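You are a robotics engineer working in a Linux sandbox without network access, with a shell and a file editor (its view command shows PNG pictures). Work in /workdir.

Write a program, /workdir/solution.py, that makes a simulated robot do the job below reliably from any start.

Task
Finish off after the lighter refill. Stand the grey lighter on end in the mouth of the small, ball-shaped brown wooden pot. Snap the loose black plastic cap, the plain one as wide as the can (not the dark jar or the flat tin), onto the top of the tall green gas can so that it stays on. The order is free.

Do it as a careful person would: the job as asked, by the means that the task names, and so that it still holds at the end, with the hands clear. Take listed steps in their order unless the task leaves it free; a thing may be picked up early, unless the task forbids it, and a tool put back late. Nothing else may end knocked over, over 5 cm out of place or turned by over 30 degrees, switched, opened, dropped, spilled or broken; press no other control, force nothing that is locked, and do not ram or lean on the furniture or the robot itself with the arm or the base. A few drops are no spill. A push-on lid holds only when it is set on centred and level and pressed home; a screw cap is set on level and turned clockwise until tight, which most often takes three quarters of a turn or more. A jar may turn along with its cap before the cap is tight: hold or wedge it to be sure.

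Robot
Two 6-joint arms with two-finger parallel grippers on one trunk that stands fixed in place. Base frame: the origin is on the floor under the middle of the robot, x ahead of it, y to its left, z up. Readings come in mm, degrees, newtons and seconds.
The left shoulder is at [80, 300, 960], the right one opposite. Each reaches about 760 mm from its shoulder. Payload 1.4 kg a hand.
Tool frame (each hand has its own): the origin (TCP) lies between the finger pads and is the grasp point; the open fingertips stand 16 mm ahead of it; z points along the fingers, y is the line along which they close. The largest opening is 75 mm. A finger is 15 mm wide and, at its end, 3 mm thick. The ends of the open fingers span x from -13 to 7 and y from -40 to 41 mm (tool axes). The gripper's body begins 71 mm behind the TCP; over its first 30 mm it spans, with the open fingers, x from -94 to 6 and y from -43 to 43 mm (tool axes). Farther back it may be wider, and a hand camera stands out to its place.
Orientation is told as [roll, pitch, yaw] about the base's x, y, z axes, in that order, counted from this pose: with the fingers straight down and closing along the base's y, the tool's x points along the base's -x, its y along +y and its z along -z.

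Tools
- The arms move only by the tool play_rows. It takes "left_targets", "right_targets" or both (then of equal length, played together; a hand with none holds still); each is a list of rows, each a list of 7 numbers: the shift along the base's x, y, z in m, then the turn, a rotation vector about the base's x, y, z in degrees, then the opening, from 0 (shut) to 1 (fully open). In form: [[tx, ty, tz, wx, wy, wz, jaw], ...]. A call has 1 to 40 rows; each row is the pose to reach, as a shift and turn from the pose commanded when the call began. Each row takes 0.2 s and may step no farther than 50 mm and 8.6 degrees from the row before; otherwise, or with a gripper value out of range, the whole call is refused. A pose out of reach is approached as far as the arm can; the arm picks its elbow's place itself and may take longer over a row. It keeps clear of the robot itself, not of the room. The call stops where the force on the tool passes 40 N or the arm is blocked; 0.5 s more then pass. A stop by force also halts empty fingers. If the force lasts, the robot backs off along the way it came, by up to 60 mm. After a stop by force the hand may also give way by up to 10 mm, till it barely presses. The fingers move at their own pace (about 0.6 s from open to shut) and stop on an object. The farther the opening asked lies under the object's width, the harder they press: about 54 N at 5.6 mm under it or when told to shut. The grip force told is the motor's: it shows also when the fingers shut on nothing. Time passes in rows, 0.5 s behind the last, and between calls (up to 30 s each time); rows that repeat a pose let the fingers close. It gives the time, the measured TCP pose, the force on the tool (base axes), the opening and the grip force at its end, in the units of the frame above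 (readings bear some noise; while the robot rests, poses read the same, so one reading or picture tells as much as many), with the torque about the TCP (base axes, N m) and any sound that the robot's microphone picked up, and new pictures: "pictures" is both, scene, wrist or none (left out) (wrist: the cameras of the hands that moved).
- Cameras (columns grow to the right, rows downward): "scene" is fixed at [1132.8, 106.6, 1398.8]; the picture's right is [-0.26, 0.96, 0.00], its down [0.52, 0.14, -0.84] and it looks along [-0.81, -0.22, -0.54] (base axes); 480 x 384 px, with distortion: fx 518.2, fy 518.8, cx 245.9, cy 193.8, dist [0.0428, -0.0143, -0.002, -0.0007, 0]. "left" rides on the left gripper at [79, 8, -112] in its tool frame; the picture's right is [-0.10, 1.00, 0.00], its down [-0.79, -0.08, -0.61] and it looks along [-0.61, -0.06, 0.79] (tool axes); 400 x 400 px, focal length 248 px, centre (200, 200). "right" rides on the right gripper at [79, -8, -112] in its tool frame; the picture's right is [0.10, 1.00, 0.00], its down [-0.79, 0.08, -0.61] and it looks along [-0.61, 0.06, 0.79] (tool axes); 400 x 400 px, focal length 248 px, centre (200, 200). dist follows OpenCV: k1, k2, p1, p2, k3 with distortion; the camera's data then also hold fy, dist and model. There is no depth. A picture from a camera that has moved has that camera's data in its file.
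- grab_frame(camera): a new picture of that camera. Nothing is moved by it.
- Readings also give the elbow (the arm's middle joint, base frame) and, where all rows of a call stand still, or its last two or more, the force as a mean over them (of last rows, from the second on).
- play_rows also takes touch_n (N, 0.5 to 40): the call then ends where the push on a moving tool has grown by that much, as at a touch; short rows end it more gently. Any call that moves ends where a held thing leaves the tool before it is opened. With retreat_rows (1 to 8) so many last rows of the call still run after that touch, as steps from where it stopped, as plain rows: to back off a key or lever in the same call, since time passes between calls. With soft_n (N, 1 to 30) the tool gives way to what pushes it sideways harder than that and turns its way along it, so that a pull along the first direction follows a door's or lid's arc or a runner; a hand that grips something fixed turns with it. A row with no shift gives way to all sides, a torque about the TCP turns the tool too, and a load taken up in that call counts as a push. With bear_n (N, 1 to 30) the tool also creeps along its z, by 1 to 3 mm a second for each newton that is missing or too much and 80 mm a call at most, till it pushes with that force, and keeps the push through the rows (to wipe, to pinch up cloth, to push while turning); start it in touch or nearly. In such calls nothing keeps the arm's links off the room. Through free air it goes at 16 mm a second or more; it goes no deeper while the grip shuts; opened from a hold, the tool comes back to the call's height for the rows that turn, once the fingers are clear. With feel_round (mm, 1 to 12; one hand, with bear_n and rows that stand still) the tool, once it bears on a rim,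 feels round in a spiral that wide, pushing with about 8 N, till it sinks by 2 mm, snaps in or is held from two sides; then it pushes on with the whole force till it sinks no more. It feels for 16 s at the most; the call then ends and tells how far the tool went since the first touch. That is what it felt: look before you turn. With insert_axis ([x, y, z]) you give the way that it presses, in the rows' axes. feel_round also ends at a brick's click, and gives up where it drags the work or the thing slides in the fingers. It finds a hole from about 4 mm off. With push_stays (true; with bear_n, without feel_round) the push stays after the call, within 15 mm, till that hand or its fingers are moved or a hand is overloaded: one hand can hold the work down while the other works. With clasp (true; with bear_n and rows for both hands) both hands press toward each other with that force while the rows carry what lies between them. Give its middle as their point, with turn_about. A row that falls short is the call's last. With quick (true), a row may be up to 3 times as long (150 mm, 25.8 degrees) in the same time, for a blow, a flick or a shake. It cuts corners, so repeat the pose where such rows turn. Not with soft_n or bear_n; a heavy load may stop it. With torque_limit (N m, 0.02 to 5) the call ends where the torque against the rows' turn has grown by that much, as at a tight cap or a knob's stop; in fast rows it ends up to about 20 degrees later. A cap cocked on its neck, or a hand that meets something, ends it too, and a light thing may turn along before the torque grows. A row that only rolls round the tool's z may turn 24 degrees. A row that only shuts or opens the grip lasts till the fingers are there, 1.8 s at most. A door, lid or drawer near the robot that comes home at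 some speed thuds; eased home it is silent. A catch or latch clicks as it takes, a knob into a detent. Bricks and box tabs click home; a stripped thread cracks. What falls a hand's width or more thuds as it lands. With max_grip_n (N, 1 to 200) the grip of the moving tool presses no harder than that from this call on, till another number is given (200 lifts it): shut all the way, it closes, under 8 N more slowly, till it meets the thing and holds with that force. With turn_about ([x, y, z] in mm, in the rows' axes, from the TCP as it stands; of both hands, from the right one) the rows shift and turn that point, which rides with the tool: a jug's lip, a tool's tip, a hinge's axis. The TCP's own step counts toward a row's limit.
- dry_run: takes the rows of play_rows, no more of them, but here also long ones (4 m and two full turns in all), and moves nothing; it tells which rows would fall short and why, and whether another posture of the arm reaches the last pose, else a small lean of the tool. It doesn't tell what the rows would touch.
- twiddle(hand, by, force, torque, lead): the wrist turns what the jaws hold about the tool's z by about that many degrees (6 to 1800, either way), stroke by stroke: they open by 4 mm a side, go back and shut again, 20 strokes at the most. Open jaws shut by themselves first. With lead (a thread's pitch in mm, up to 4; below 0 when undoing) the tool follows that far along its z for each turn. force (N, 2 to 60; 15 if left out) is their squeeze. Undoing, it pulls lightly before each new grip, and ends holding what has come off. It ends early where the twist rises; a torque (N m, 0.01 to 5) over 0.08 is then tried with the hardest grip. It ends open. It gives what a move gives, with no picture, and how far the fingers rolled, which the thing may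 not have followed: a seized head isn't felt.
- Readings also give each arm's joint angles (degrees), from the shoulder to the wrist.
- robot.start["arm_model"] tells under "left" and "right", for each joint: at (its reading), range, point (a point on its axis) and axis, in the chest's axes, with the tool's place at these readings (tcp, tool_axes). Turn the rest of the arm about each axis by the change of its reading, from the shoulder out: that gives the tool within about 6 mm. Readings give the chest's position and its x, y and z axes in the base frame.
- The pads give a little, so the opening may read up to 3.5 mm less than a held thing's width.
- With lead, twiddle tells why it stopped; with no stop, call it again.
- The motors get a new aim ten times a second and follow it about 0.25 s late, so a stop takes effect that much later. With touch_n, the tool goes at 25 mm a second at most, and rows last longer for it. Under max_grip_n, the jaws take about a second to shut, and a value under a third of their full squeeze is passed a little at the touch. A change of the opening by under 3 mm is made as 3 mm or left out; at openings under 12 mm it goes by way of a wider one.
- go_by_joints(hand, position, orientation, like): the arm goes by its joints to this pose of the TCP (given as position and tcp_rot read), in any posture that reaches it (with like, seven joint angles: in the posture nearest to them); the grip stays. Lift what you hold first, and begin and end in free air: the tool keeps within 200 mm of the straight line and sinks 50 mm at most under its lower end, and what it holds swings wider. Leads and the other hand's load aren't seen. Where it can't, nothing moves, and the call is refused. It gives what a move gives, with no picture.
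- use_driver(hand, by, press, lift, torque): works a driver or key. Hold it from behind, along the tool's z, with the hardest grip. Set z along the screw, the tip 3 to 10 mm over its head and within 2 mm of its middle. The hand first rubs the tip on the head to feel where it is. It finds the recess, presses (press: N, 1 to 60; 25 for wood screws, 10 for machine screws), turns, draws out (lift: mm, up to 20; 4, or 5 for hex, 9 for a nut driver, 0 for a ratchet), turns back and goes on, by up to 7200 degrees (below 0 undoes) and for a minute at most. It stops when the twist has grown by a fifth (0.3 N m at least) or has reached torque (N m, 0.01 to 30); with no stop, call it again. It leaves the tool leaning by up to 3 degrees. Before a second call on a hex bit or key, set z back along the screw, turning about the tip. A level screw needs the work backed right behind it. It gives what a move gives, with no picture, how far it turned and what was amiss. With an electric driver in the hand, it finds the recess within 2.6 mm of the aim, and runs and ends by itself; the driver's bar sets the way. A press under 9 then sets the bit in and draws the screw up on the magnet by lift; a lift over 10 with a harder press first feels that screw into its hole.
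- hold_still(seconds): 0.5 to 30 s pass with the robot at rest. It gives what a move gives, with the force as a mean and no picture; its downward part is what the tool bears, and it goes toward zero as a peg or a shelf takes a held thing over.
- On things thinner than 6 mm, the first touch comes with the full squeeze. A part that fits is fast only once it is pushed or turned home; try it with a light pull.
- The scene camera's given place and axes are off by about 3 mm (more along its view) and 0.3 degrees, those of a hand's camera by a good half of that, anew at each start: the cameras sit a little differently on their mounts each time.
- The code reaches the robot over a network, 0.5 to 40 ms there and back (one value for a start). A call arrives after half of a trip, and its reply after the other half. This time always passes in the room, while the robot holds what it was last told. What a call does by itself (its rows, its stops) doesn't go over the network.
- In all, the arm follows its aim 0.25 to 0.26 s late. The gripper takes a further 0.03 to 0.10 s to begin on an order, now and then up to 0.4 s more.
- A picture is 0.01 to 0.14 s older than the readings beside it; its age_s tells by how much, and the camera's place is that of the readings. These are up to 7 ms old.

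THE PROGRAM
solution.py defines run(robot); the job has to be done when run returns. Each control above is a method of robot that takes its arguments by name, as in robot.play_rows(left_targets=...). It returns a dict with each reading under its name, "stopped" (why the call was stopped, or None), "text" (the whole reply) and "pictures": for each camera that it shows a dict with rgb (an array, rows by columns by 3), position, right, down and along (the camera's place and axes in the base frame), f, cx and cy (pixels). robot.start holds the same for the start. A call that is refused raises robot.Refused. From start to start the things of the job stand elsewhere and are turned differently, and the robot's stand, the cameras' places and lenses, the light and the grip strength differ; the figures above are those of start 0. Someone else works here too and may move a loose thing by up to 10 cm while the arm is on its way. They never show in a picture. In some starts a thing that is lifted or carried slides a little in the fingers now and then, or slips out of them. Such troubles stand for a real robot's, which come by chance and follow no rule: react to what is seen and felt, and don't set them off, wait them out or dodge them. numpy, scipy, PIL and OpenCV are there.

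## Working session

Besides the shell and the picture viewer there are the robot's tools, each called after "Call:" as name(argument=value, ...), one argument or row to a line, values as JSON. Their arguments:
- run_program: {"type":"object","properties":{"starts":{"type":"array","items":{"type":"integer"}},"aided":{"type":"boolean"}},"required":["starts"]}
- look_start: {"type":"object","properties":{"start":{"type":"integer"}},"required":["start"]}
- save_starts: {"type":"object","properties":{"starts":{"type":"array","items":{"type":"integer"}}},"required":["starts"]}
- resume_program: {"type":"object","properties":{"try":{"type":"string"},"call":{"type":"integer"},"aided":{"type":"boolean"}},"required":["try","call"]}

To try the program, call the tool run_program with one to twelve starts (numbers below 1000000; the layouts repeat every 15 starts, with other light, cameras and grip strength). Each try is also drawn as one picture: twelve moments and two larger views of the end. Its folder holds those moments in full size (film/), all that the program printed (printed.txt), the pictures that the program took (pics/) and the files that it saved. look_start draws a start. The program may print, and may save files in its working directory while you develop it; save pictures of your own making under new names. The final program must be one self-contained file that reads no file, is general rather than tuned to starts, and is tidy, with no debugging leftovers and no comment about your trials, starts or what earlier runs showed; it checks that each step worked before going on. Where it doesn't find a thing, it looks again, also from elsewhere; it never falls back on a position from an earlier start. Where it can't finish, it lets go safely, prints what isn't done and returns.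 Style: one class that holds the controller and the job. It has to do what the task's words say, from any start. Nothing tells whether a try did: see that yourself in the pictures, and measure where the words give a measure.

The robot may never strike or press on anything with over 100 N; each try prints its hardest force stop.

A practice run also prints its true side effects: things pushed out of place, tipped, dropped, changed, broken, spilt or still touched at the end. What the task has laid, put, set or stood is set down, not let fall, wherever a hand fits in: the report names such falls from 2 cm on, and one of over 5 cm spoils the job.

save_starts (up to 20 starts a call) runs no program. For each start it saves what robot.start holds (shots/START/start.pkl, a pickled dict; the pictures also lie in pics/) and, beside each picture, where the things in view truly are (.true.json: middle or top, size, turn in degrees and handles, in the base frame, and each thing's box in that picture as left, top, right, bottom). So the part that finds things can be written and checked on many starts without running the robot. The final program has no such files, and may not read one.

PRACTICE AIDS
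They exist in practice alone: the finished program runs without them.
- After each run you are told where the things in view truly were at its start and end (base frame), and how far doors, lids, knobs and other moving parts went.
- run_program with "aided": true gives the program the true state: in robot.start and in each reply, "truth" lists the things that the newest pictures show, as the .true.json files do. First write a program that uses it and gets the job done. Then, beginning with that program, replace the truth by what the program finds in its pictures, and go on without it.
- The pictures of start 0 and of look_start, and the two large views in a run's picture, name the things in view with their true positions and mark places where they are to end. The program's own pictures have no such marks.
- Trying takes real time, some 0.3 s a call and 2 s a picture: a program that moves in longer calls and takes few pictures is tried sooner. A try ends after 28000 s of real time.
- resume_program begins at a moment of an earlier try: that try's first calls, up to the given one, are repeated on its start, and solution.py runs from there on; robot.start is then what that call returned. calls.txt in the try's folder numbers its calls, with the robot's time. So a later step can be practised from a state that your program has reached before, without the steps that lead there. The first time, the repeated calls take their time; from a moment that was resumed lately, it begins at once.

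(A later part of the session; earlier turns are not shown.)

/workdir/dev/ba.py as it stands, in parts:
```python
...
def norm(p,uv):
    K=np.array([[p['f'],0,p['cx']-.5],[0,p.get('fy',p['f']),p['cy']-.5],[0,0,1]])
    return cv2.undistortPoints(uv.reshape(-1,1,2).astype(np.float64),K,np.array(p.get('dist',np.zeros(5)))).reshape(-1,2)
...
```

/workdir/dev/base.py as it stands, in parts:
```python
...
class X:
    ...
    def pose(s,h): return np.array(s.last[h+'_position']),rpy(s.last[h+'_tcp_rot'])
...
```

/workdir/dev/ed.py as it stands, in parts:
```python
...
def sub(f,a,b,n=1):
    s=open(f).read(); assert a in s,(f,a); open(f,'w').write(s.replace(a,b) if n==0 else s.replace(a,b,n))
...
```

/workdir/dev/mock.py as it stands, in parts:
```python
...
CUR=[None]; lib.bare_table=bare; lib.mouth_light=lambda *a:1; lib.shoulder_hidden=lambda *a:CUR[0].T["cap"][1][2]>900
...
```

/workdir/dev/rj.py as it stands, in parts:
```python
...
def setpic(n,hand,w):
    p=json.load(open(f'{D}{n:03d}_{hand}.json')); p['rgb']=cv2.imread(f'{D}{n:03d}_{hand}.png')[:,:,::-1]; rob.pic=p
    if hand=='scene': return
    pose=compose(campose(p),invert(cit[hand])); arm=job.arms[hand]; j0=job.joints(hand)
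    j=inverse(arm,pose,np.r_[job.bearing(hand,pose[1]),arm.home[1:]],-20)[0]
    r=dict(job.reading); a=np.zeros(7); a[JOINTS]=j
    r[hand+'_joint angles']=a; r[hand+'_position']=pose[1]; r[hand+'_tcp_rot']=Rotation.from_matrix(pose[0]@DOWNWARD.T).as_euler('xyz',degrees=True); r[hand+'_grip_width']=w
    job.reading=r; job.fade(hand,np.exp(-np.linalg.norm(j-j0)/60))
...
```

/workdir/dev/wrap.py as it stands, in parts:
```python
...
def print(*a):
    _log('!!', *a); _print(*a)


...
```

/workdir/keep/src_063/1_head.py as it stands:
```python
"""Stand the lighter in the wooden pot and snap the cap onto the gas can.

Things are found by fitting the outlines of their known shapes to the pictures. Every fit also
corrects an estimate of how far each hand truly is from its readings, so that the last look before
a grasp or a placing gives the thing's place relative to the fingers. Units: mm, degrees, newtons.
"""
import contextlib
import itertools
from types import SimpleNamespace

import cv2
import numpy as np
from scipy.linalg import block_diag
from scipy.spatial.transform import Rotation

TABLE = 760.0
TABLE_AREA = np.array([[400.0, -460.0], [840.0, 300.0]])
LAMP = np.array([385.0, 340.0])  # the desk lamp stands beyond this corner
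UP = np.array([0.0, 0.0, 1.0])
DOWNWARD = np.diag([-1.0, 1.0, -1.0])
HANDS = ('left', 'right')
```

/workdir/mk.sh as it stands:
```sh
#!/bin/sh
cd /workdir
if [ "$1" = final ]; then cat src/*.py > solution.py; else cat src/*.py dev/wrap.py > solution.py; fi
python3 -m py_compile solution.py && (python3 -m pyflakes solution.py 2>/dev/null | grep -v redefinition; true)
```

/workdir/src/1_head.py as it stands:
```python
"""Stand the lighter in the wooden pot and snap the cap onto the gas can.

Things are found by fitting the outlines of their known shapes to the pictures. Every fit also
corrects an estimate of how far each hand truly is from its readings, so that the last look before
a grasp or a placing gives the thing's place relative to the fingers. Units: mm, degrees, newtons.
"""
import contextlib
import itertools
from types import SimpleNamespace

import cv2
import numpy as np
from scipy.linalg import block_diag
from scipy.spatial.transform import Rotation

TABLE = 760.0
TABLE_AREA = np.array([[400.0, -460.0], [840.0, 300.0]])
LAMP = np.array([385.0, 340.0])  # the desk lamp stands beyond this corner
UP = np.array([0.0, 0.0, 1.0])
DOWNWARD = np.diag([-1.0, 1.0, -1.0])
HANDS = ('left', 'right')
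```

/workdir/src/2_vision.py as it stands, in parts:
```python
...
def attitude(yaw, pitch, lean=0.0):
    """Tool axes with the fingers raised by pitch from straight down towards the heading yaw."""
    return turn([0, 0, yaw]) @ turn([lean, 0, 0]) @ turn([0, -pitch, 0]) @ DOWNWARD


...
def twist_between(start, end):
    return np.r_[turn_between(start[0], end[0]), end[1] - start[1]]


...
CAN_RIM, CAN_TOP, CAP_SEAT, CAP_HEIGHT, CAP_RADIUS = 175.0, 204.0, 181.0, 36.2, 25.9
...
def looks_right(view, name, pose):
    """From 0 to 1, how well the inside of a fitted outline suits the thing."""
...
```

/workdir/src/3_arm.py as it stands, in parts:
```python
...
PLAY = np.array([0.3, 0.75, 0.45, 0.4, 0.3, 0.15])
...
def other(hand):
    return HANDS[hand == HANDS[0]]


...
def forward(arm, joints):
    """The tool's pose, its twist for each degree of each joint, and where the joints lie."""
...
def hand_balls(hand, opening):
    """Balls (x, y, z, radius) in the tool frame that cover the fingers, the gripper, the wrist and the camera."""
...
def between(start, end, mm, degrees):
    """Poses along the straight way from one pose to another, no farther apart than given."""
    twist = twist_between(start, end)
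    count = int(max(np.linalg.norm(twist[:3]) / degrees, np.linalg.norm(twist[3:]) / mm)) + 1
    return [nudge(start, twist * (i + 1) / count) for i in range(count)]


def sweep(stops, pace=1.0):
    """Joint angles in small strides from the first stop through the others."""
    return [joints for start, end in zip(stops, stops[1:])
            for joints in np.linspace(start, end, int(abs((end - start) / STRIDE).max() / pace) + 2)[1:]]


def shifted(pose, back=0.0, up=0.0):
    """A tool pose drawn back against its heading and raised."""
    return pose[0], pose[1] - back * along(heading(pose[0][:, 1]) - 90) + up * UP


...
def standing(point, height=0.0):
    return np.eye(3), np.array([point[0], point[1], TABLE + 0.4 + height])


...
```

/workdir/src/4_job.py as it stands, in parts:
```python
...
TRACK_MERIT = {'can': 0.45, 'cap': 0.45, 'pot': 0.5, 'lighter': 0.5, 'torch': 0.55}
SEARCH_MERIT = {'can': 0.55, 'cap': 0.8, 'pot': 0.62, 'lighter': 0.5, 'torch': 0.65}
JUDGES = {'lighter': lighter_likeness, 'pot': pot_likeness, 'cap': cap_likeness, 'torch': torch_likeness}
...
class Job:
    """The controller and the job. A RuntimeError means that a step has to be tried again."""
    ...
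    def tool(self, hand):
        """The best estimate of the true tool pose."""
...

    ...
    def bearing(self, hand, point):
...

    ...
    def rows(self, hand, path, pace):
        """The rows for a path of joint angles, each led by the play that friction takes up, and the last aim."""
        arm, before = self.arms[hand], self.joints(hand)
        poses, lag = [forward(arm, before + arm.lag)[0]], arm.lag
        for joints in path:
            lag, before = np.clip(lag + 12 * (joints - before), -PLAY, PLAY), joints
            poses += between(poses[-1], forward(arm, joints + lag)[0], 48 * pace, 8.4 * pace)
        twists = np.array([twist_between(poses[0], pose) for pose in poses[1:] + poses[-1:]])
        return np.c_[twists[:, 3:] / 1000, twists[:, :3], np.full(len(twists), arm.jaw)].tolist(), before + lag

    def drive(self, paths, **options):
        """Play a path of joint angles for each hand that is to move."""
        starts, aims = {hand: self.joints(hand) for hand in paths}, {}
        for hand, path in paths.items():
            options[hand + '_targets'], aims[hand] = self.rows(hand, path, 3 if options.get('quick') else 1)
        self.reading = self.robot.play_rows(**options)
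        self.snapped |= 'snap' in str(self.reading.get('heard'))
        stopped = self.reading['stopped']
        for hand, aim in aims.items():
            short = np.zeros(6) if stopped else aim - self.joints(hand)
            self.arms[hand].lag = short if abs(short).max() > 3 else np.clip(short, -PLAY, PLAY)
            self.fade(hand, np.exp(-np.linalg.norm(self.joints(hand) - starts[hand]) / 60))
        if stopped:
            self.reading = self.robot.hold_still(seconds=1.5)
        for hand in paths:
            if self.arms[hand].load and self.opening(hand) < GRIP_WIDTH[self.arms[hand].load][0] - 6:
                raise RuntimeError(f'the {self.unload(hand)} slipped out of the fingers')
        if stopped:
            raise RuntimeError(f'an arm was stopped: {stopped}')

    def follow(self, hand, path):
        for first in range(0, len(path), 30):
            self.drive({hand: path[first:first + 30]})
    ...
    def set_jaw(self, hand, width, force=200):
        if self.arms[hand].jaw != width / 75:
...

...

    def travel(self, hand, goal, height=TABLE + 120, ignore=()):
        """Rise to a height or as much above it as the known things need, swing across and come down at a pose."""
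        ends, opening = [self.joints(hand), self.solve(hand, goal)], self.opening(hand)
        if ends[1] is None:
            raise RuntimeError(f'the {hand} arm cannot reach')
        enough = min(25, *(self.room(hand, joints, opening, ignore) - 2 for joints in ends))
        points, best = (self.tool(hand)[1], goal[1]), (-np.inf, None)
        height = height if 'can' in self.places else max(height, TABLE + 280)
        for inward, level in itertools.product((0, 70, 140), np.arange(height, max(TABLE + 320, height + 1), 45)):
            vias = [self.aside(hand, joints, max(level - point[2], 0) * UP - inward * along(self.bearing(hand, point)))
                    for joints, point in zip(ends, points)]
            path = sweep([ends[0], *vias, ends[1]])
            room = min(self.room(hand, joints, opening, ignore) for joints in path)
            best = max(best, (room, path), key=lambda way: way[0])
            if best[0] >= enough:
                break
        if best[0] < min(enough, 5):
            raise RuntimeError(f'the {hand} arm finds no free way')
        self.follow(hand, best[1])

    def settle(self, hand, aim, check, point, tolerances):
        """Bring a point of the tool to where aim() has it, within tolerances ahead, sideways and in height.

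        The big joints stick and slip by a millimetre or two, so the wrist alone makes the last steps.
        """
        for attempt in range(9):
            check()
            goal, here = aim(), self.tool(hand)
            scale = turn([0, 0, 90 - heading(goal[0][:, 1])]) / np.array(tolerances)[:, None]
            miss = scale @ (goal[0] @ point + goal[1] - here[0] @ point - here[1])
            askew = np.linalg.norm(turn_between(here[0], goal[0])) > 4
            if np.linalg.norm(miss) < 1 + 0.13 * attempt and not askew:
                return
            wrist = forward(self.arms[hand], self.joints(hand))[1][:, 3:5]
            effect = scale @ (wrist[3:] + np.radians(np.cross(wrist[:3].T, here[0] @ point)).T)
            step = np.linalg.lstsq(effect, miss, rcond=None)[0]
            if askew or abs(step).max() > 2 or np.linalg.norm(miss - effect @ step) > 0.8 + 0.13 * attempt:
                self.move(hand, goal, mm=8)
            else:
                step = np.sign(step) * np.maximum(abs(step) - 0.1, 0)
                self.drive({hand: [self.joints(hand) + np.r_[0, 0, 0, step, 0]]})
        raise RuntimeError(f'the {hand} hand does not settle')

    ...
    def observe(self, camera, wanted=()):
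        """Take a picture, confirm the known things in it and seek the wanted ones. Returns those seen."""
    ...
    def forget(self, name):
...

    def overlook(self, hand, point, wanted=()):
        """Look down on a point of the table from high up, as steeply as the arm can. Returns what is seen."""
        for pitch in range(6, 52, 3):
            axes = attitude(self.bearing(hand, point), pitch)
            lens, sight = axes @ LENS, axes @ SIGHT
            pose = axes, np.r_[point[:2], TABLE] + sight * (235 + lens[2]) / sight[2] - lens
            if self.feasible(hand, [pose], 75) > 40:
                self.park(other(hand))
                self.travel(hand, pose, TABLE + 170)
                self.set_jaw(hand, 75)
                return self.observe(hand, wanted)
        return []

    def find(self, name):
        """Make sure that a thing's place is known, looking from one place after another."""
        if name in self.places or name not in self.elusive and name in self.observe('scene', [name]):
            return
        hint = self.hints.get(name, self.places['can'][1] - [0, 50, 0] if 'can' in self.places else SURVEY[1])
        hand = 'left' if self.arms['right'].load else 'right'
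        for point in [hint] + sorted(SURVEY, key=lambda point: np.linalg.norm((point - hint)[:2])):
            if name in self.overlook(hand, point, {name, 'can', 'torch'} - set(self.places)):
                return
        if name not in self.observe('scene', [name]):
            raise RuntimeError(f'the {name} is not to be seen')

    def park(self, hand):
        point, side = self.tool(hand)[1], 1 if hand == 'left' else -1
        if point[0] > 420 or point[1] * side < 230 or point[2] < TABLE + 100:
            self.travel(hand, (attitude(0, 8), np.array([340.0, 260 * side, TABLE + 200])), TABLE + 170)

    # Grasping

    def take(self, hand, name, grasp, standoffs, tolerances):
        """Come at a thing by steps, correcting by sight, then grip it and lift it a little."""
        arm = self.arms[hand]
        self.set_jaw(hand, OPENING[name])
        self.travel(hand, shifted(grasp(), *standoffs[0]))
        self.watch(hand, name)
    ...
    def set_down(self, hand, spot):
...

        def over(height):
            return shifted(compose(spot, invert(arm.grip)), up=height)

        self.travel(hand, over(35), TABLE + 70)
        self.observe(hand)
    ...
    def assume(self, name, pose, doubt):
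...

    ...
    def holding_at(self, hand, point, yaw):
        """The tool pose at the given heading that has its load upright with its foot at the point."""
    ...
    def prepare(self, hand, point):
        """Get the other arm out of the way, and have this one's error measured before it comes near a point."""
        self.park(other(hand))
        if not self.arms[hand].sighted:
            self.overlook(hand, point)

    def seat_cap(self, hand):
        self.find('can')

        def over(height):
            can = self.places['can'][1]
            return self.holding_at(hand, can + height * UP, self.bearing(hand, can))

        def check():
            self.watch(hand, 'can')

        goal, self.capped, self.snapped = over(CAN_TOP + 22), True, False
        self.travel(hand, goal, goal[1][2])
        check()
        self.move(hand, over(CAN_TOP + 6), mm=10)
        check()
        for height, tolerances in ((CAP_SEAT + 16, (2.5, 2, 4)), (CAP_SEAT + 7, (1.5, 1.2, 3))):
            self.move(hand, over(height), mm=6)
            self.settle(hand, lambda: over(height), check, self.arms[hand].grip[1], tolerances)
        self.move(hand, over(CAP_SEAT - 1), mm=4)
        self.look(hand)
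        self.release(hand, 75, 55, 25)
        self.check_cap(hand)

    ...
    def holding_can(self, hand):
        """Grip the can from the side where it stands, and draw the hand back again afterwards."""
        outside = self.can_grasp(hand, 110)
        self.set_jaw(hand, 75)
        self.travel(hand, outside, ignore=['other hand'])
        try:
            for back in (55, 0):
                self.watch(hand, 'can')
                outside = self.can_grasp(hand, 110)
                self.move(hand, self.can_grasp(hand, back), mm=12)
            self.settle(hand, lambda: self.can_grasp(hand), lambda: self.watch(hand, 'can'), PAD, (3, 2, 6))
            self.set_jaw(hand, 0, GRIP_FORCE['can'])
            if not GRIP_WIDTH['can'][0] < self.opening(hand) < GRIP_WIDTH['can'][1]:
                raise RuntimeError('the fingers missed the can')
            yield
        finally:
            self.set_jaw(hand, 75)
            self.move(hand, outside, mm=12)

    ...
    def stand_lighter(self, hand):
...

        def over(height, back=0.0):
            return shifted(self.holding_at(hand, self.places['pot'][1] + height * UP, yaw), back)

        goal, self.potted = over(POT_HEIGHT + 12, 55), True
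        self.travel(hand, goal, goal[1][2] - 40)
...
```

```bash
cd /workdir; grep -n "LAMP\|TABLE_AREA\|CAN_TOP\|^CAP_SEAT" src/1_head.py src/2_vision.py src/3_arm.py; cat >> dev/rj.py <<'E'
print('--- phantom')
job=Job(rob); setpic(1,'scene',0); print(job.observe('scene',['can','pot','cap','torch']),{k:v[1].round() for k,v in job.places.items()})
job.assume('can',standing([501,66]),3)
setpic(130,'right',75.1); print(job.observe('right')); job.forget('can'); job.capped=True
_loc=locate
def locate(view,name,*a,**k):
    f=_loc(view,name,*a,**k)
    if name=='can' and hasattr(f,'pose'): print('   ',name,'merit %.2f m %.2f sh %.2f sur %.1f'%(f.merit,f.match,f.shown,f.surprise),f.pose[1].round(), 'green',round(looks_right(view,name,f.pose),2))
    return f
for n,c in ((163,'right'),(152,'scene'),(137,'right'),(140,'right'),(142,'right'),(144,'right'),(146,'right'),(149,'right'),(151,'right'),(155,'left')):
    setpic(n,c,75.1); print(n,job.observe(c,['can']))
    if 'can' in job.places: job.forget('can')
E
python3 dev/rj.py | sed -n '/phantom/,$p'; grep -h "search can" runs/0[3-6]*/log.txt | awk '{print $2,$5,$7}' | sort | awk '{k=$1" "$2; n[k]++; if(!(k in lo))lo[k]=$3; if(n[k]<=8) l[k]=l[k]" "$3; hi[k]=$3} END{for(k in n)print k,n[k],l[k],"...",hi[k]}'; cat dev/sc2.py | head -30
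```

```text
src/1_head.py:17:TABLE_AREA = np.array([[400.0, -460.0], [840.0, 300.0]])
src/1_head.py:18:LAMP = np.array([385.0, 340.0])  # the desk lamp stands beyond this corner
src/2_vision.py:61:CAN_RIM, CAN_TOP, CAP_SEAT, CAP_HEIGHT, CAP_RADIUS = 175.0, 204.0, 181.0, 36.2, 25.9
src/2_vision.py:294:    return float(eye[0] + sight[0] * (TABLE - eye[2]) / sight[2] > TABLE_AREA[0, 0])
--- phantom
['can', 'pot', 'torch'] {'can': array([494.,  61., 760.]), 'pot': array([ 577., -268.,  760.]), 'torch': array([663., -34., 760.])}
['torch', 'can']
    can merit 0.58 m 0.58 sh 0.50 sur 0.1 [649. 271. 760.] green 1
163 ['torch', 'can']
    can merit 0.20 m 0.42 sh 0.27 sur 0.3 [752. 163. 761.] green 1
152 ['pot', 'torch']
    can merit 0.59 m 0.59 sh 0.48 sur 0.2 [654. 269. 760.] green 1
137 ['torch', 'can']
    can merit 0.45 m 0.45 sh 0.59 sur 0.2 [762. 235. 760.] green 1
140 ['torch']
    can merit 0.00 m 0.59 sh 0.53 sur 0.9 [656. 252. 762.] green 0.0
142 ['torch']
    can merit 0.18 m 0.54 sh 0.49 sur 0.7 [732. -38. 764.] green 0.34
144 ['pot', 'torch']
    can merit 0.55 m 0.55 sh 0.51 sur 1.2 [620.  53. 762.] green 1
146 ['pot', 'torch', 'can']
    can merit 0.00 m 0.62 sh 0.17 sur 0.5 [728. -22. 760.] green 0.0
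149 ['pot', 'torch']
    can merit 0.00 m 0.28 sh 0.35 sur 0.3 [ 720. -172.  762.] green 0.0
151 ['pot', 'torch']
    can merit 0.40 m 0.40 sh 0.55 sur 0.6 [667. 103. 762.] green 1
155 ['torch', 'pot']
left] NO 3  0.12 0.13 0.31 ... 0.31
right] ok 3  0.65 0.70 0.76 ... 0.76
right] NO 3  0.00 0.52 0.54 ... 0.54
scene] ok 102  0.60 0.68 0.70 0.70 0.72 0.72 0.73 0.73 ... 0.95
left] ok 11  0.61 0.61 0.65 0.70 0.72 0.74 0.76 0.76 ... 0.88
scene] NO 1  0.39 ... 0.39
"""first scene search on all saved starts and logged runs; misses, wrong finds and best false merits"""
from sc import *
class Q(R):
    def __init__(s,start): s.start=start
def two(a):
    n,f=a; d=pickle.load(open(f,'rb')); j=Job(Q(d['start'] if 'calls' in d else d)); j.observe('scene',['can','pot','cap','torch']); can,pot=LAY[n%15]; o=[]
    true=dict(can=can,pot=pot,cap=can+[101,-163],torch=can+[166,-96]); false={}
    for name,p in true.items():
        if name not in j.places: o.append((name,'miss'))
        elif np.hypot(*(j.places[name][1][:2]-p))>(15 if name!='torch' else 45): o.append((name,f'WRONG {M[name].merit:.2f} {j.places[name][1][:2].round()}'))
    keep=dict(j.places),j.state.copy(),j.covariance.copy()
    for name,p in true.items():
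        j.places,j.state,j.covariance={},keep[1].copy(),keep[2].copy()
        v=j.look('scene'); j.aim_camera(v); blank_out(v,name,standing(p)); j.search(v,name); f=M[name]
        if hasattr(f,'pose') and np.hypot(*(f.pose[1][:2]-p))>40: false[name]=(round(float(f.merit),2),n,(f.pose[1][:2]-can).round().tolist())
    return n,o,false
if __name__=='__main__':
    from multiprocessing import Pool
    S={int(d):f'/workdir/shots/{d}/start.pkl' for d in os.listdir('/workdir/shots')}
    for f in glob.glob('/workdir/runs/*/calls.pkl'):
        n=int(f.split('start')[1].split('/')[0].split('_')[0])
        if n not in S and pickle.load(open(f,'rb'))['start']['t']==0: S[n]=f
    if len(sys.argv)>1: S={n:f for n,f in S.items() if n>=int(sys.argv[1]) and 'shots' in f}
    A=Pool(2).map(two,sorted(S.items()),1); print(len(A))
    for name in ('can','pot','cap','torch'):
        miss=[n for n,o,_ in A if (name,'miss') in o]
        print(name,'missed',len(miss),miss if len(miss)<6 else '','wrong',[(n,x) for n,o,_ in A for t,x in o if t==name and x!='miss'],'false',sorted((f[name] for _,_,f in A if name in f),reverse=True)[:4])
```

```bash
cd /workdir; grep -B3 -H "\(left\|right\)\] search can ok" runs/0[3-6]*/log.txt | grep -v "^--" | cut -c6-175 | grep -B3 "search can ok merit 0.[56]"; cat dev/mock.py | head -120
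```

```text
036_start130651/log.txt-#100 t=153.8 play_rows left n=3  [498.0, 114.5, 996.4] [-0.4, -23.5, -21.1] w 0.0 F [0.8, -0.7, 0.3]   | miss [-0.5, 1.4, -0.2]
036_start130651/log.txt-== settle ['left']
036_start130651/log.txt-   [101 left] track can NO merit 0.41 m 0.41 sh 0.73 sur 2.2 tw [-0.8, 1.7, 2.7] at [499.0, 111.0, 869.0]
036_start130651/log.txt:   [101 left] search can ok merit 0.61 m 0.61 sh 0.50 sur 2.0 tw [-5.1, -0.9, -1.5] at [603.9, 33.6, 869.0]
040_start10/log.txt-#88 t=162.7 play_rows left n=2  [492.6, 166.3, 1015.4] [-2.9, -40.5, -14.1] w 48.6 F [1.2, 0.8, 2.2]   | miss [-0.5, -0.9, -0.3]
040_start10/log.txt-   [89] grip cap merit 0.88 steady 0.89 tw [0.3, 0.1, -0.2, -0.4, 0.0, 0.8]  foot [14.7, 0.0, 24.3] pitch 40.9 err [-3.9, -4.3, -3.7] true [495.0, 165
040_start10/log.txt-   [89 left] track can NO merit 0.20 m 0.20 sh 0.58 sur 2.4 tw [1.2, 10.0, -2.5] at [521.6, 112.2, 869.0] err [22.6, -50.8] true [499.0, 163.0, 857.0]
040_start10/log.txt:   [89 left] search can ok merit 0.61 m 0.61 sh 0.52 sur 1.4 tw [-12.9, 2.2, -6.7] at [497.2, 157.8, 869.0] err [-1.8, -5.2] true [499.0, 163.0, 857.0
040_start10/log.txt-#90 t=166.0 hold_still right n=0 {'seconds': 2} [349.2, -254.5, 955.5] [0.4, -12.0, -1.8] w 74.9 F [1.5, 1.7, 0.2]  
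040_start10/log.txt-   [91] grip cap merit 0.88 steady 0.90 tw [0.3, 0.1, -0.0, -0.4, 0.0, 0.7]  foot [14.7, -0.0, 24.2] pitch 40.9 err [-3.1, -4.8, -1.3] true [495.0, 16
040_start10/log.txt-   [91 left] track can NO merit 0.33 m 0.33 sh 0.58 sur 3.2 tw [27.3, 12.8, 0.8] at [521.6, 112.2, 869.0] err [22.6, -50.8] true [499.0, 163.0, 857.0]
040_start10/log.txt:   [91 left] search can ok merit 0.65 m 0.65 sh 0.53 sur 0.7 tw [-10.6, 7.4, -3.3] at [497.7, 157.2, 869.0] err [-1.3, -5.8] true [499.0, 163.0, 857.0
--
062_start989226/log.txt-   [152 right] track can ok merit 0.85 m 0.85 sh 0.40 sur 3.2 tw [-7.0, -6.1, 0.8] at [495.0, 120.4, 869.0] err [-7.0, 1.4] true [502.0, 119.0, 85
062_start989226/log.txt-#153 t=232.0 play_rows right n=3  [481.5, 115.9, 874.8] [-2.6, -78.2, 45.5] w 75.1 F [3.4, 2.6, -3.2]   | miss [-2.5, 0.6, -7.9]
062_start989226/log.txt-   [154 right] track can NO merit 0.57 m 0.78 sh 0.43 sur 5.1 tw [-7.5, -2.6, 0.5] at [495.0, 120.4, 869.0] err [-7.0, 1.4] true [502.0, 119.0, 85
062_start989226/log.txt:   [154 right] search can ok merit 0.65 m 0.65 sh 0.56 sur 0.6 tw [-3.5, -3.2, 1.4] at [513.3, 136.9, 869.0] err [11.3, 17.9] true [502.0, 119.0, 
"""kinematic mock: planning test with faked vision. mock.py n seed [move]"""
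from lib import *
import json,time,traceback,lib
LAY=[]
for s in range(15):
    T={}
    for f in glob.glob(f'/workdir/shots/{s}/pics/*scene*.true.json'):
        d=json.load(open(f)); d=d if isinstance(d,list) else next(v for v in d.values() if isinstance(v,list))
        T.update({t['name']:t for t in d})
    LAY.append((np.array(T['butane can']['centre'][:2],float),np.array(T['small wooden pot']['centre'][:2],float)))
class Rob:
    Refused=KeyError
    def __init__(s,lay,rng,move):
        s.start=pickle.load(open(f'/workdir/shots/{lay}/start.pkl','rb')); s.rd=dict(s.start); s.rng=rng
        s.arms={h:make_arm(s.start,h) for h in HANDS}; s.q={h:a.home.copy() for h,a in s.arms.items()}
        for a in s.arms.values(): a.limits=a.range
        s.cmd={h:forward(a,a.home)[0] for h,a in s.arms.items()}
        C=Job(s).covariance; s.off={h:rng.multivariate_normal(np.zeros(6),C[:6,:6]*.8) for h in HANDS}
        can,pot=LAY[lay]; s.edge=can[0]-69; s.held={}; s.rows=0; s.calls=0; s.snap=False; s.worst=(99,'')
        s.T={'can':standing(can),'pot':standing(pot),'cap':standing(can+[101,-163]),'torch':standing(can+[166,-96]),'lighter':lying(can+[-61,-71.5],5,LIGHTER_HALF)}
        s.note=''
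        if move:
            name=move if move in s.T else rng.choice(['can','cap','pot','lighter'])
            for _ in range(200):
                d=rng.uniform(50,100)*along(rng.uniform(0,360)); p=(turn([0,0,rng.normal()*25])@s.T[name][0],s.T[name][1]+d); c=on_axis(p,BULK[name][1]/2)
                if min(c[0],p[1][0])>s.edge+30 and all(np.hypot(*(c-on_axis(q,BULK[n][1]/2))[:2])>68 for n,q in s.T.items() if n!=name): break
            s.T[name]=p; s.note=f'{name}->{c[:2].round()}'
        s.update()
    def true(s,h): return forward(s.arms[h],s.q[h]+s.off[h])[0]
    def update(s):
        for h in HANDS:
            p=forward(s.arms[h],s.q[h])[0]; s.rd[h+'_position']=p[1]; s.rd[h+'_tcp_rot']=Rotation.from_matrix(p[0]@DOWNWARD).as_euler('xyz',degrees=True); s.rd[h+'_joint angles']=np.insert(s.q[h],2,0)
            if h in s.held: s.T[s.held[h][0]]=compose(s.true(h),s.held[h][1])
        s.rd['stopped']=None
    def hold_still(s,**k): return dict(s.rd)
    def play_rows(s,max_grip_n=None,quick=False,**k):
        if len(k)==2:
            assert len(k['left_targets'])==len(k['right_targets']),'unequal rows'; s.two=True
            for a,b in k.items(): o=s.play_rows(max_grip_n,quick,**{a:b})
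            return o
        (key,rows),=k.items(); h=key[:-8]; o=s.cmd[h]; s.calls+=1; s.rd['heard']=None
        assert len(rows)<=40,'too many rows'
        for r in rows:
            p=nudge(o,np.r_[r[3:6],np.array(r[:3])*1000]); t=twist_between(s.cmd[h],p); assert np.linalg.norm(t[:3])<8.6*(1+2*quick) and np.linalg.norm(t[3:])<50*(1+2*quick)
            s.cmd[h]=p; q=inverse(s.arms[h],p,s.q[h],0)[0]; s.rows+=1
            s.q[h]=np.clip(s.q[h],q-PLAY,q+PLAY); s.update(); w=r[6]*75; tp=s.true(h)
            if h in s.held and w>GRIP_WIDTH[s.held[h][0]][0]:
                n=s.held.pop(h)[0]; P=s.T[n]
                if n=='cap' and P[1][2]>900: s.T[n]=standing(s.T['can'][1],CAP_SEAT); assert np.hypot(*(P[1]-s.T[n][1])[:2])<8
                elif abs(P[0][2,2])<.5: s.T[n]=lying(P[1],heading(P[0][:,2]),LIGHTER_HALF if n=='lighter' else CAP_RADIUS)
            elif h not in s.held and w==0:
                for n in ('cap','lighter'):
                    l=compose(invert(s.T[n]),(tp[0],tp[0]@PAD+tp[1]))[1]
                    if np.hypot(*l[:2])<14 and 0<l[2]<BULK[n][1]-3 and max_grip_n and max_grip_n<100: s.held[h]=(n,compose(invert(tp),s.T[n]))
                tip=tp[0]@[5,0,16]+tp[1]
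                if quick: s.snap=True; s.rd['heard']='snap'
            if w==0 and h not in s.held and tp[1][2]<880 and np.hypot(*(tp[1]-s.T['can'][1])[:2])<20: w=52
            s.rd[h+'_grip_width']=w=({'cap':49,'lighter':23}[s.held[h][0]] if h in s.held else w)
            B=hand_balls(h,w); B[:,:3]=B[:,:3]@tp[0].T+tp[1]
            for n in ('can','torch','pot'):
                c=clearance(B,s.T[n][1],BULK[n][0],TABLE+BULK[n][1]-(13 if n=='can' else 0))
                if not(n=='can' and s.T['cap'][1][2]>900): s.worst=min(s.worst,(round(c),n))
        return dict(s.rd)
class M(Job):
    def look(s,camera):
        if camera=='scene': return SimpleNamespace(shapes={},hand=None,told=(np.eye(3),np.array([1133,107,1399.])))
        a=s.arms[camera]
        if a.load: a.grip=a.seat=s.robot.held[camera][1]
        return SimpleNamespace(shapes={},hand=camera,in_tool=(np.eye(3),LENS))
    def fake(s,view,name,prior):
        P=s.robot.T[name]
        if view.hand:
            l=compose(invert(s.robot.true(view.hand)),P); d=on_axis(l,BULK[name][1]/2)-LENS
            if d@SIGHT/np.linalg.norm(d)<.72 or np.linalg.norm(d)>520: return None
            P=compose(s.tool(view.hand),l)
        if name!='lighter': P=(turn([0,0,heading(prior.pose[0][:,0])-heading(P[0][:,0])])@P[0],P[1]) if abs(P[0][2,2])>.7 else P
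        t=twist_between(prior.pose,P); Rr=spread(3,3,3 if name=='lighter' else 100,1,1,1) if view.hand else spread(3,3,100,4,4,4)
        K=prior.covariance@np.linalg.inv(prior.covariance+Rr); 
        return SimpleNamespace(prior=prior,twist=K@t,covariance=prior.covariance-K@prior.covariance,surprise=np.sqrt(t@np.linalg.solve(prior.covariance+Rr,t)))
    def match(s,view,name): return SimpleNamespace(merit=1 if name=="cap" else 0,shown=1)
    def track(s,view,name):
        s.aim_camera(view); f=s.fake(view,name,s.expectation(view,name,s.places[name]))
        if f and f.surprise<6: s.learn(name,f); return True
        return False
    def search(s,view,name,*a,**k):
        s.aim_camera(view); f=s.fake(view,name,s.expectation(view,name,s.robot.T[name],anew=True))
        if f and s.holder(name) is None: s.learn(name,f); return True
        return False
def bare(view,xs,ys):
    R=CUR[0]; X,Y=np.meshgrid(xs,ys,indexing='ij'); y0=R.T['torch'][1][1]-17
    return np.minimum.reduce([X-R.edge,y0-140-Y,Y-y0+440,np.hypot(X-R.T['pot'][1][0],Y-R.T['pot'][1][1])-42]).clip(0)
CUR=[None]; lib.bare_table=bare; lib.mouth_light=lambda *a:1; lib.shoulder_hidden=lambda *a:CUR[0].T["cap"][1][2]>900
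def one(a):
    i,seed,move=a; out=[]; lib.print=lambda *a:a[0]=='MOUTH' or out.append(' '.join(map(str,a)))
    R=CUR[0]=Rob(i%15,np.random.default_rng(i+1000*seed),move); j=M(R); t=time.process_time()
    try: j.run()
    except Exception: out.append(traceback.format_exc()[-500:])
    e=R.T['lighter'][1]-R.T['pot'][1]; ok=R.snap and np.hypot(*e[:2])<6 and R.T['lighter'][0][2,2]>.98
    if not ok or out or not hasattr(R,'two') or R.worst[0]<1 or seed==0: return f'{i} {"ok" if ok else "FAIL"} {R.note} {"" if hasattr(R,"two") else "ONEHAND"} can {R.T["can"][1][:2].round()} pot {R.T["pot"][1][:2].round()} rows {R.rows} calls {R.calls} cpu {time.process_time()-t:.0f} {R.worst} {out[:3]}'
if __name__=='__main__':
    from multiprocessing import Pool
    n,seed=int(sys.argv[1]),int(sys.argv[2]); move=sys.argv[3] if len(sys.argv)>3 else None
    print('\n'.join(filter(None,Pool(2).map(one,[(i,seed,move) for i in range(n)],1))))
```

```bash
cd /workdir; cat dev/ed.py; cat > dev/e68.py <<'E'
from ed import *
sub(J,"SEARCH_MERIT = {'can': 0.55,","SEARCH_MERIT = {'can': 0.63,")
sub(J,'''        """The rows for a path of joint angles, each led by the play that friction takes up, and the last aim."""
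        arm, before = self.arms[hand], self.joints(hand)
        poses, lag = [forward(arm, before + arm.lag)[0]], arm.lag
        for joints in path:
            lag, before = np.clip(lag + 12 * (joints - before), -PLAY, PLAY), joints
            poses += between(poses[-1], forward(arm, joints + lag)[0], 48 * pace, 8.4 * pace)
        twists = np.array([twist_between(poses[0], pose) for pose in poses[1:] + poses[-1:]])
        return np.c_[twists[:, 3:] / 1000, twists[:, :3], np.full(len(twists), arm.jaw)].tolist(), before + lag
''','''        """The rows for a path of joint angles, led by the play that friction takes up, and the angles they aim at."""
        arm, before = self.arms[hand], self.joints(hand)
        poses, aims, lag = [forward(arm, before + arm.lag)[0]], [before + arm.lag], arm.lag
        for joints in path:
            lag, before = np.clip(lag + 12 * (joints - before), -PLAY, PLAY), joints
            steps = between(poses[-1], forward(arm, joints + lag)[0], 48 * pace, 8.4 * pace)
            poses += steps
            aims += list(np.linspace(aims[-1], joints + lag, len(steps) + 1)[1:])
        twists = np.array([twist_between(poses[0], pose) for pose in poses[1:] + poses[-1:]])
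        return np.c_[twists[:, 3:] / 1000, twists[:, :3], np.full(len(twists), arm.jaw)].tolist(), aims[1:]
''')
sub(J,'''        stopped = self.reading['stopped']
        for hand, aim in aims.items():
            short = np.zeros(6) if stopped else aim - self.joints(hand)
''','''        stopped = self.reading['stopped']
        # A row that falls short is the call's last, and the arm keeps aiming at it.
        cut = min((int(text.split()[1]) for key, text in self.reading.items() if 'out of reach' in key), default=None)
        for hand in paths:
            short = np.zeros(6) if stopped else aims[hand][:cut][-1] - self.joints(hand)
''')
sub(J,'''            raise RuntimeError(f'an arm was stopped: {stopped}')
''','''            raise RuntimeError(f'an arm was stopped: {stopped}')
        if cut:
            raise RuntimeError('an arm fell short of its aim')
''')
sub(J,'''    def travel(self, hand, goal, height=TABLE + 120, ignore=()):
''','''    def cross(self, hand, goal, height, ignore=()):
''')
sub(J,'''    def settle(self, hand, aim, check, point, tolerances):
''','''    def park(self, hand):
        point, side = self.tool(hand)[1], 1 if hand == 'left' else -1
        if point[0] > 420 or point[1] * side < 230 or point[2] < TABLE + 100:
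            self.cross(hand, (attitude(0, 8), np.array([340.0, 260 * side, TABLE + 200])), TABLE + 170)

    def travel(self, hand, goal, height=TABLE + 120):
        """Get the other arm out of the way, then bring this one to a pose."""
        self.park(other(hand))
        self.cross(hand, goal, height)

    def settle(self, hand, aim, check, point, tolerances):
''')
sub(J,'''    def park(self, hand):
        point, side = self.tool(hand)[1], 1 if hand == 'left' else -1
        if point[0] > 420 or point[1] * side < 230 or point[2] < TABLE + 100:
            self.travel(hand, (attitude(0, 8), np.array([340.0, 260 * side, TABLE + 200])), TABLE + 170)

''','')
sub(J,'''                self.park(other(hand))
                self.travel(hand, pose, TABLE + 170)
''','''                self.travel(hand, pose, TABLE + 170)
''')
sub(J,'''        """Get the other arm out of the way, and have this one's error measured before it comes near a point."""
        self.park(other(hand))
''','''        """Have an arm's error measured before it comes near a point."""
''')
sub(J,"self.travel(hand, outside, ignore=['other hand'])","self.cross(hand, outside, TABLE + 120, ['other hand'])")
sub(J,'''        def over(height):
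            can = self.places['can'][1]
            return self.holding_at(hand, can + height * UP, self.bearing(hand, can))
''','''        def over(height, back=0.0):
            can = self.places['can'][1]
            return shifted(self.holding_at(hand, can + height * UP, self.bearing(hand, can)), back)
''')
sub(J,"goal, self.capped, self.snapped = over(CAN_TOP + 22), True, False","goal, self.capped, self.snapped = over(CAN_TOP + 22, 45), True, False")
E
cd dev; python3 e68.py; cd ..; ./mk.sh; grep -n "sighted" src/4_job.py; cat dev/lib.py
```

```text
V='/workdir/src/2_vision.py'; J='/workdir/src/4_job.py'; A='/workdir/src/3_arm.py'; W='/workdir/dev/wrap.py'; H='/workdir/src/1_head.py'
def sub(f,a,b,n=1):
    s=open(f).read(); assert a in s,(f,a); open(f,'w').write(s.replace(a,b) if n==0 else s.replace(a,b,n))
def method(name,new,f=J,indent='    '):
    """replace a def by new text"""
    import re
    s=open(f).read(); m=re.search(r'^%sdef %s\(.*?(?=^\n(%s(def |#|@)|\n|\S)|\Z)'%(indent,name,indent),s,re.S|re.M); assert m,name
    open(f,'w').write(s[:m.start()]+new.lstrip('\n')+s[m.end()+(0 if new.strip() else 1):])
36:            arm.lag, arm.jaw, arm.sighted = np.zeros(6), 1.0, False
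392:        if view.hand and not self.arms[camera].sighted:
401:            self.arms[camera].sighted = True
554:        if not self.arms[hand].sighted:
621:        able = self.arms[helper].sighted and self.feasible(helper, grasps, 75, ('can',)) > 10
import pickle,glob,sys,numpy as np
for f in sorted(glob.glob('/workdir/src/*.py')): exec(compile(open(f).read(),f,'exec'))
np.set_printoptions(precision=2,suppress=True,linewidth=200)
def load(run):
    return pickle.load(open(glob.glob('/workdir/runs/'+run)[0]+'/calls.pkl','rb'))
def rpose(o,hand):
    return Rotation.from_euler('xyz',o[hand+'_tcp_rot'],degrees=True).as_matrix()@DOWNWARD,np.array(o[hand+'_position'],float)
def frames(L):
    """(n, camera, picture, reading, truth)"""
    rd=L['start']; out=[]
    for i,(n,k,o) in enumerate(L['calls']):
        if n=='grab_frame': out.append((i+1,k['camera'],o['pictures'][k['camera']],rd,{t['name']:t for t in o.get('truth') or []}))
        else: rd=o
    return out
def toolviews(L):
    """views with camera in the tool frame"""
    mount={h:((np.eye(3),np.zeros(3)),.5) for h in HANDS}; V={}
    for n,cam,p,rd,tr in frames(L):
        if cam=='scene': continue
        w=rd[cam+'_grip_width']; v=make_view(p,cam,w); told=compose(invert(rpose(rd,cam)),v.camera)
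        if w>73 and mount[cam][1]<.9:
            f=measure_mount(p,told,w)
            if f.match>mount[cam][1]: mount[cam]=(invert(f.pose),f.match)
        v.camera=compose(mount[cam][0],told); v.w=w; v.rd=rd; v.tr=tr; V[n]=v
    return V
```

```bash
cd /workdir/dev; python3 - <<'E'
s=open('mock.py').read()
s=s.replace('''    def fake(s,view,name,prior):
        P=s.robot.T[name]
''','''    blind=False; nblind=0
    def watch(s,hand,name):
        s.blind=name if s.nblind<int(os.environ.get('NB',2)) and s.robot.rng.random()<float(os.environ.get('BLIND',0)) else None
        if s.blind: s.nblind+=1; s.robot.note+=f' blind:{name}@'+'>'.join(f.name for f in traceback.extract_stack() if f.name in 'take seat_cap stand_lighter press_cap holding_can settle check_cap lay_lighter'.split())
        try: return super().watch(hand,name)
        finally: s.blind=False
    def fake(s,view,name,prior):
        P=s.robot.T[name]
        if s.blind==name: return None
''')
s=s.replace('''            for n in ('can','torch','pot'):
''','''            if not quick:
                A=[]
                for g in HANDS:
                    b=hand_balls(g,75)[::3]; pg,_,pts=forward(s.arms[g],s.q[g]); b[:,:3]=b[:,:3]@pg[0].T+pg[1]; A.append(np.r_[b,np.c_[np.linspace(*pts[2:4],6),np.full(6,42)]])
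                s.near=min(getattr(s,'near',999),(np.linalg.norm(A[0][:,None,:3]-A[1][None,:,:3],axis=2)-A[0][:,None,3]-A[1][None,:,3]).min())
            for n in ('can','torch','pot'):
''')
s=s.replace("import json,time,traceback,lib","import json,time,traceback,lib,os")
s=s.replace("if not ok or out or not","if not ok or (out and not os.environ.get('BLIND')) or R.near<15 or not").replace("{R.worst} {out[:3]}","{R.worst} arms {R.near:.0f} {out[:4]}")
open('mock.py','w').write(s)
E
export OMP_NUM_THREADS=1; time python3 mock.py 15 0 | cut -c1-220
```

```text
0 ok   can [549. 113.] pot [ 569. -249.] rows 671 calls 64 cpu 5 (3, 'pot') arms 38 []
1 ok   can [499. 113.] pot [ 586. -285.] rows 657 calls 64 cpu 4 (2, 'pot') arms 48 []
2 ok   can [499.  63.] pot [ 581. -265.] rows 652 calls 65 cpu 4 (3, 'pot') arms 9 []
3 ok   can [499. 113.] pot [ 635. -175.] rows 638 calls 62 cpu 4 (3, 'pot') arms 23 []
4 ok   can [499. 113.] pot [ 501. -195.] rows 690 calls 64 cpu 5 (3, 'pot') arms 52 []
5 ok   can [499. 113.] pot [ 723. -156.] rows 639 calls 62 cpu 4 (3, 'pot') arms 39 []
6 ok   can [499. 113.] pot [ 681. -198.] rows 653 calls 62 cpu 4 (3, 'pot') arms 42 []
7 ok   can [499. 113.] pot [ 647. -277.] rows 656 calls 63 cpu 4 (2, 'pot') arms 45 []
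8 ok   can [499. 113.] pot [ 653. -243.] rows 651 calls 62 cpu 4 (3, 'pot') arms 25 []
9 ok   can [499. 113.] pot [ 572. -202.] rows 671 calls 65 cpu 4 (2, 'pot') arms 22 []
10 ok   can [499. 163.] pot [ 570. -241.] rows 674 calls 65 cpu 4 (2, 'pot') arms 11 []
11 ok   can [499. 113.] pot [ 546. -257.] rows 681 calls 64 cpu 4 (2, 'pot') arms 21 []
12 ok   can [499. 113.] pot [ 710. -154.] rows 638 calls 63 cpu 4 (3, 'pot') arms 24 []
13 ok   can [549. 163.] pot [ 636. -224.] rows 659 calls 62 cpu 4 (2, 'pot') arms 27 []
14 ok   can [499.  63.] pot [ 590. -236.] rows 667 calls 65 cpu 4 (3, 'pot') arms 3 []
real	0m32.456s
user	1m1.501s
sys	0m0.106s
```

```bash
cd /workdir/dev; sed -i "s/b=hand_balls(g,75)\[::3\]/b=hand_balls(g,s.rd[g+'_grip_width'])[::3]/; s/R.near<15/R.near<2/" mock.py; export OMP_NUM_THREADS=1; time BLIND=0.1 NB=3 python3 mock.py 120 1 | cut -c1-420
```

```text
11 FAIL  blind:lighter@take blind:lighter@lay_lighter blind:pot@stand_lighter  can [499. 113.] pot [ 546. -257.] rows 773 calls 73 cpu 6 (10, 'can') arms 63 ['Setback: the lighter is not where it was.', 'Setback: the lighter is not where it was.', 'Setback: the pot is not where it was.']
16 FAIL  blind:lighter@take>settle blind:lighter@take blind:pot@stand_lighter>settle  can [499. 113.] pot [ 586. -285.] rows 761 calls 76 cpu 6 (11, 'can') arms 51 ['Setback: the lighter is not where it was.', 'Setback: the lighter is not where it was.', 'Setback: the pot is not where it was.']
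23 FAIL  blind:lighter@take>settle blind:lighter@take>settle blind:pot@stand_lighter>settle  can [499. 113.] pot [ 653. -243.] rows 776 calls 80 cpu 7 (11, 'can') arms 25 ['Setback: the lighter is not where it was.', 'Setback: the lighter is not where it was.', 'Setback: the pot is not where it was.']
40 FAIL  blind:lighter@take blind:lighter@take blind:pot@stand_lighter>settle  can [499. 163.] pot [ 570. -241.] rows 873 calls 79 cpu 6 (11, 'can') arms 49 ['Setback: the lighter is not where it was.', 'Setback: the lighter is not where it was.', 'Setback: the pot is not where it was.']
49 ok  blind:lighter@take blind:pot@stand_lighter  can [499. 113.] pot [ 501. -195.] rows 819 calls 72 cpu 6 (-10, 'can') arms 46 ['Setback: the lighter is not where it was.', 'Setback: the pot is not where it was.']
52 ok  blind:lighter@take>settle blind:pot@stand_lighter>settle blind:can@press_cap>check_cap  can [499. 113.] pot [ 647. -277.] rows 961 calls 82 cpu 9 (-5, 'can') arms 49 ['Setback: the lighter is not where it was.', 'Setback: the pot is not where it was.', 'Setback: the can is not where it was.']
54 ok  blind:pot@stand_lighter blind:can@seat_cap blind:can@press_cap>check_cap  can [499. 113.] pot [ 572. -202.] rows 933 calls 76 cpu 8 (-7, 'can') arms 41 ['Setback: the pot is not where it was.', 'Setback: the can is not where it was.', 'Setback: the can is not where it was.']
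57 FAIL  blind:lighter@take blind:lighter@take blind:pot@stand_lighter  can [499. 113.] pot [ 710. -154.] rows 748 calls 71 cpu 7 (11, 'can') arms 45 ['Setback: the lighter is not where it was.', 'Setback: the lighter is not where it was.', 'Setback: the pot is not where it was.']
65 FAIL  blind:lighter@take blind:lighter@take blind:pot@stand_lighter  can [499. 113.] pot [ 723. -156.] rows 823 calls 76 cpu 10 (11, 'can') arms 66 ['Setback: the lighter is not where it was.', 'Setback: the lighter is not where it was.', 'Setback: the pot is not where it was.']
69 ok  blind:lighter@take blind:pot@stand_lighter blind:cap@take  can [499. 113.] pot [ 572. -202.] rows 901 calls 79 cpu 9 (0, 'can') arms 51 ['Setback: the lighter is not where it was.', 'Setback: the pot is not where it was.', 'Setback: the cap is not where it was.']
74 FAIL  blind:pot@stand_lighter>settle blind:pot@stand_lighter>settle blind:pot@stand_lighter>settle  can [499.  63.] pot [ 590. -236.] rows 898 calls 76 cpu 7 (-14, 'can') arms 62 ['Setback: the pot is not where it was.', 'Setback: the pot is not where it was.', 'Setback: the pot is not where it was.']
78 ok  blind:pot@stand_lighter blind:can@seat_cap>settle blind:can@press_cap>holding_can  can [499. 113.] pot [ 635. -175.] rows 1032 calls 85 cpu 7 (-4, 'can') arms 32 ['Setback: the pot is not where it was.', 'Setback: the can is not where it was.', 'Setback: the can is not where it was.']
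86 FAIL  blind:lighter@take blind:lighter@take>settle blind:pot@stand_lighter>settle  can [499. 113.] pot [ 546. -257.] rows 768 calls 77 cpu 5 (11, 'can') arms 59 ['Setback: the lighter is not where it was.', 'Setback: the lighter is not where it was.', 'Setback: the pot is not where it was.']
87 ok  blind:pot@stand_lighter blind:pot@stand_lighter>settle blind:can@seat_cap>check_cap  can [499. 113.] pot [ 710. -154.] rows 909 calls 76 cpu 7 (-11, 'can') arms 34 ['Setback: the pot is not where it was.', 'Setback: the pot is not where it was.', 'Setback: the can is not where it was.']
94 ok  blind:lighter@take>settle blind:pot@stand_lighter blind:cap@take  can [499. 113.] pot [ 501. -195.] rows 972 calls 84 cpu 14 (-11, 'can') arms 39 ['Setback: the lighter is not where it was.', 'Setback: the pot is not where it was.', 'Setback: the cap is not where it was.']
104 FAIL  blind:lighter@lay_lighter blind:pot@stand_lighter>settle blind:pot@stand_lighter>settle  can [499.  63.] pot [ 590. -236.] rows 802 calls 71 cpu 6 (-4, 'can') arms 46 ['Setback: the lighter is not where it was.', 'Setback: the pot is not where it was.', 'Setback: the pot is not where it was.']
108 ok  blind:pot@stand_lighter>settle blind:pot@stand_lighter>settle blind:can@seat_cap>check_cap  can [499. 113.] pot [ 635. -175.] rows 944 calls 78 cpu 6 (-4, 'can') arms 49 ['Setback: the pot is not where it was.', 'Setback: the pot is not where it was.', 'Setback: the can is not where it was.']
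110 FAIL  blind:lighter@take blind:lighter@take blind:pot@stand_lighter>settle  can [499. 113.] pot [ 723. -156.] rows 813 calls 77 cpu 6 (11, 'can') arms 42 ['Setback: the lighter is not where it was.', 'Setback: the lighter is not where it was.', 'Setback: the pot is not where it was.']
112 FAIL  blind:lighter@take blind:lighter@take>settle blind:pot@stand_lighter  can [499. 113.] pot [ 647. -277.] rows 803 calls 77 cpu 9 (11, 'can') arms 47 ['Setback: the lighter is not where it was.', 'Setback: the lighter is not where it was.', 'Setback: the pot is not where it was.']
114 FAIL  blind:lighter@take>settle blind:pot@stand_lighter blind:pot@stand_lighter  can [499. 113.] pot [ 572. -202.] rows 792 calls 74 cpu 6 (-1, 'can') arms 45 ['Setback: the lighter is not where it was.', 'Setback: the pot is not where it was.', 'Setback: the pot is not where it was.']
real	7m22.860s
user	14m33.883s
sys	0m0.386s
```

```bash
cd /workdir/dev; cat > e69.py <<'E'
from ed import *
sub(J,'''        enough = min(25, *(self.room(hand, joints, opening, ignore) - 2 for joints in ends))
        points, best = (self.tool(hand)[1], goal[1]), (-np.inf, None)
''','''        first, last = (self.room(hand, joints, opening, ignore) - 2 for joints in ends)
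        needs = np.minimum([first, np.inf, last], 25)  # for the way up, across and down
        points, best = (self.tool(hand)[1], goal[1]), (-np.inf, None)
''')
sub(J,'''            path = sweep([ends[0], *vias, ends[1]])
            room = min(self.room(hand, joints, opening, ignore) for joints in path)
            best = max(best, (room, path), key=lambda way: way[0])
            if best[0] >= enough:
                break
        if best[0] < min(enough, 5):
''','''            legs = [sweep(leg) for leg in ((ends[0], vias[0]), vias, (vias[1], ends[1]))]
            rooms = np.array([min(self.room(hand, joints, opening, ignore) for joints in leg) for leg in legs])
            if all(rooms >= np.minimum(needs, 5)):
                best = max(best, (min(rooms - needs), sum(legs, [])), key=lambda way: way[0])
            if best[0] >= 0:
                break
        if best[1] is None:
''')
sub(J,'''                self.set_jaw(hand, 75)
                return self.observe(hand, wanted)
''','''                if not self.arms[hand].load:
                    self.set_jaw(hand, 75)
                return self.observe(hand, wanted)
''')
sub(J,'''        hand = 'left' if self.arms['right'].load else 'right'
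''','')
sub(J,"if name in self.overlook(hand, point, {name, 'can', 'torch'} - set(self.places)):","if name in self.overlook('right', point, {name, 'can', 'torch'} - set(self.places)):")
sub('mock.py',"lib.mouth_light=lambda *a:1;","lib.mouth_light=lambda *a:float(np.hypot(*(CUR[0].T['lighter'][1]-CUR[0].T['pot'][1])[:2])<10 and not CUR[0].held);")
E
python3 e69.py; cd ..; ./mk.sh; cd dev; export OMP_NUM_THREADS=1; time python3 mock.py 15 0 | cut -c1-220; time BLIND=0.1 NB=3 python3 mock.py 120 1 | cut -c1-420
```

```text
0 ok   can [549. 113.] pot [ 569. -249.] rows 704 calls 65 cpu 6 (3, 'pot') arms 53 []
1 ok   can [499. 113.] pot [ 586. -285.] rows 701 calls 65 cpu 6 (2, 'pot') arms 50 []
2 ok   can [499.  63.] pot [ 581. -265.] rows 690 calls 65 cpu 6 (3, 'pot') arms 23 []
3 ok   can [499. 113.] pot [ 635. -175.] rows 681 calls 63 cpu 5 (3, 'pot') arms 45 []
4 ok   can [499. 113.] pot [ 501. -195.] rows 723 calls 65 cpu 6 (3, 'pot') arms 54 []
5 ok   can [499. 113.] pot [ 723. -156.] rows 683 calls 63 cpu 7 (3, 'pot') arms 55 []
6 ok   can [499. 113.] pot [ 681. -198.] rows 697 calls 63 cpu 5 (3, 'pot') arms 56 []
7 ok   can [499. 113.] pot [ 647. -277.] rows 703 calls 64 cpu 5 (2, 'pot') arms 49 []
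8 ok   can [499. 113.] pot [ 653. -243.] rows 699 calls 63 cpu 5 (3, 'pot') arms 42 []
9 ok   can [499. 113.] pot [ 572. -202.] rows 716 calls 67 cpu 5 (2, 'pot') arms 17 []
10 ok   can [499. 163.] pot [ 570. -241.] rows 710 calls 66 cpu 5 (2, 'pot') arms 37 []
11 ok   can [499. 113.] pot [ 546. -257.] rows 727 calls 66 cpu 5 (2, 'pot') arms 31 []
12 ok   can [499. 113.] pot [ 710. -154.] rows 680 calls 64 cpu 5 (3, 'pot') arms 39 []
13 ok   can [549. 163.] pot [ 636. -224.] rows 705 calls 64 cpu 5 (2, 'pot') arms 51 []
14 ok   can [499.  63.] pot [ 590. -236.] rows 706 calls 65 cpu 5 (3, 'pot') arms 28 []

real	0m41.873s
user	1m20.576s
sys	0m0.175s

real	7m43.232s
user	15m13.920s
sys	0m0.239s
```

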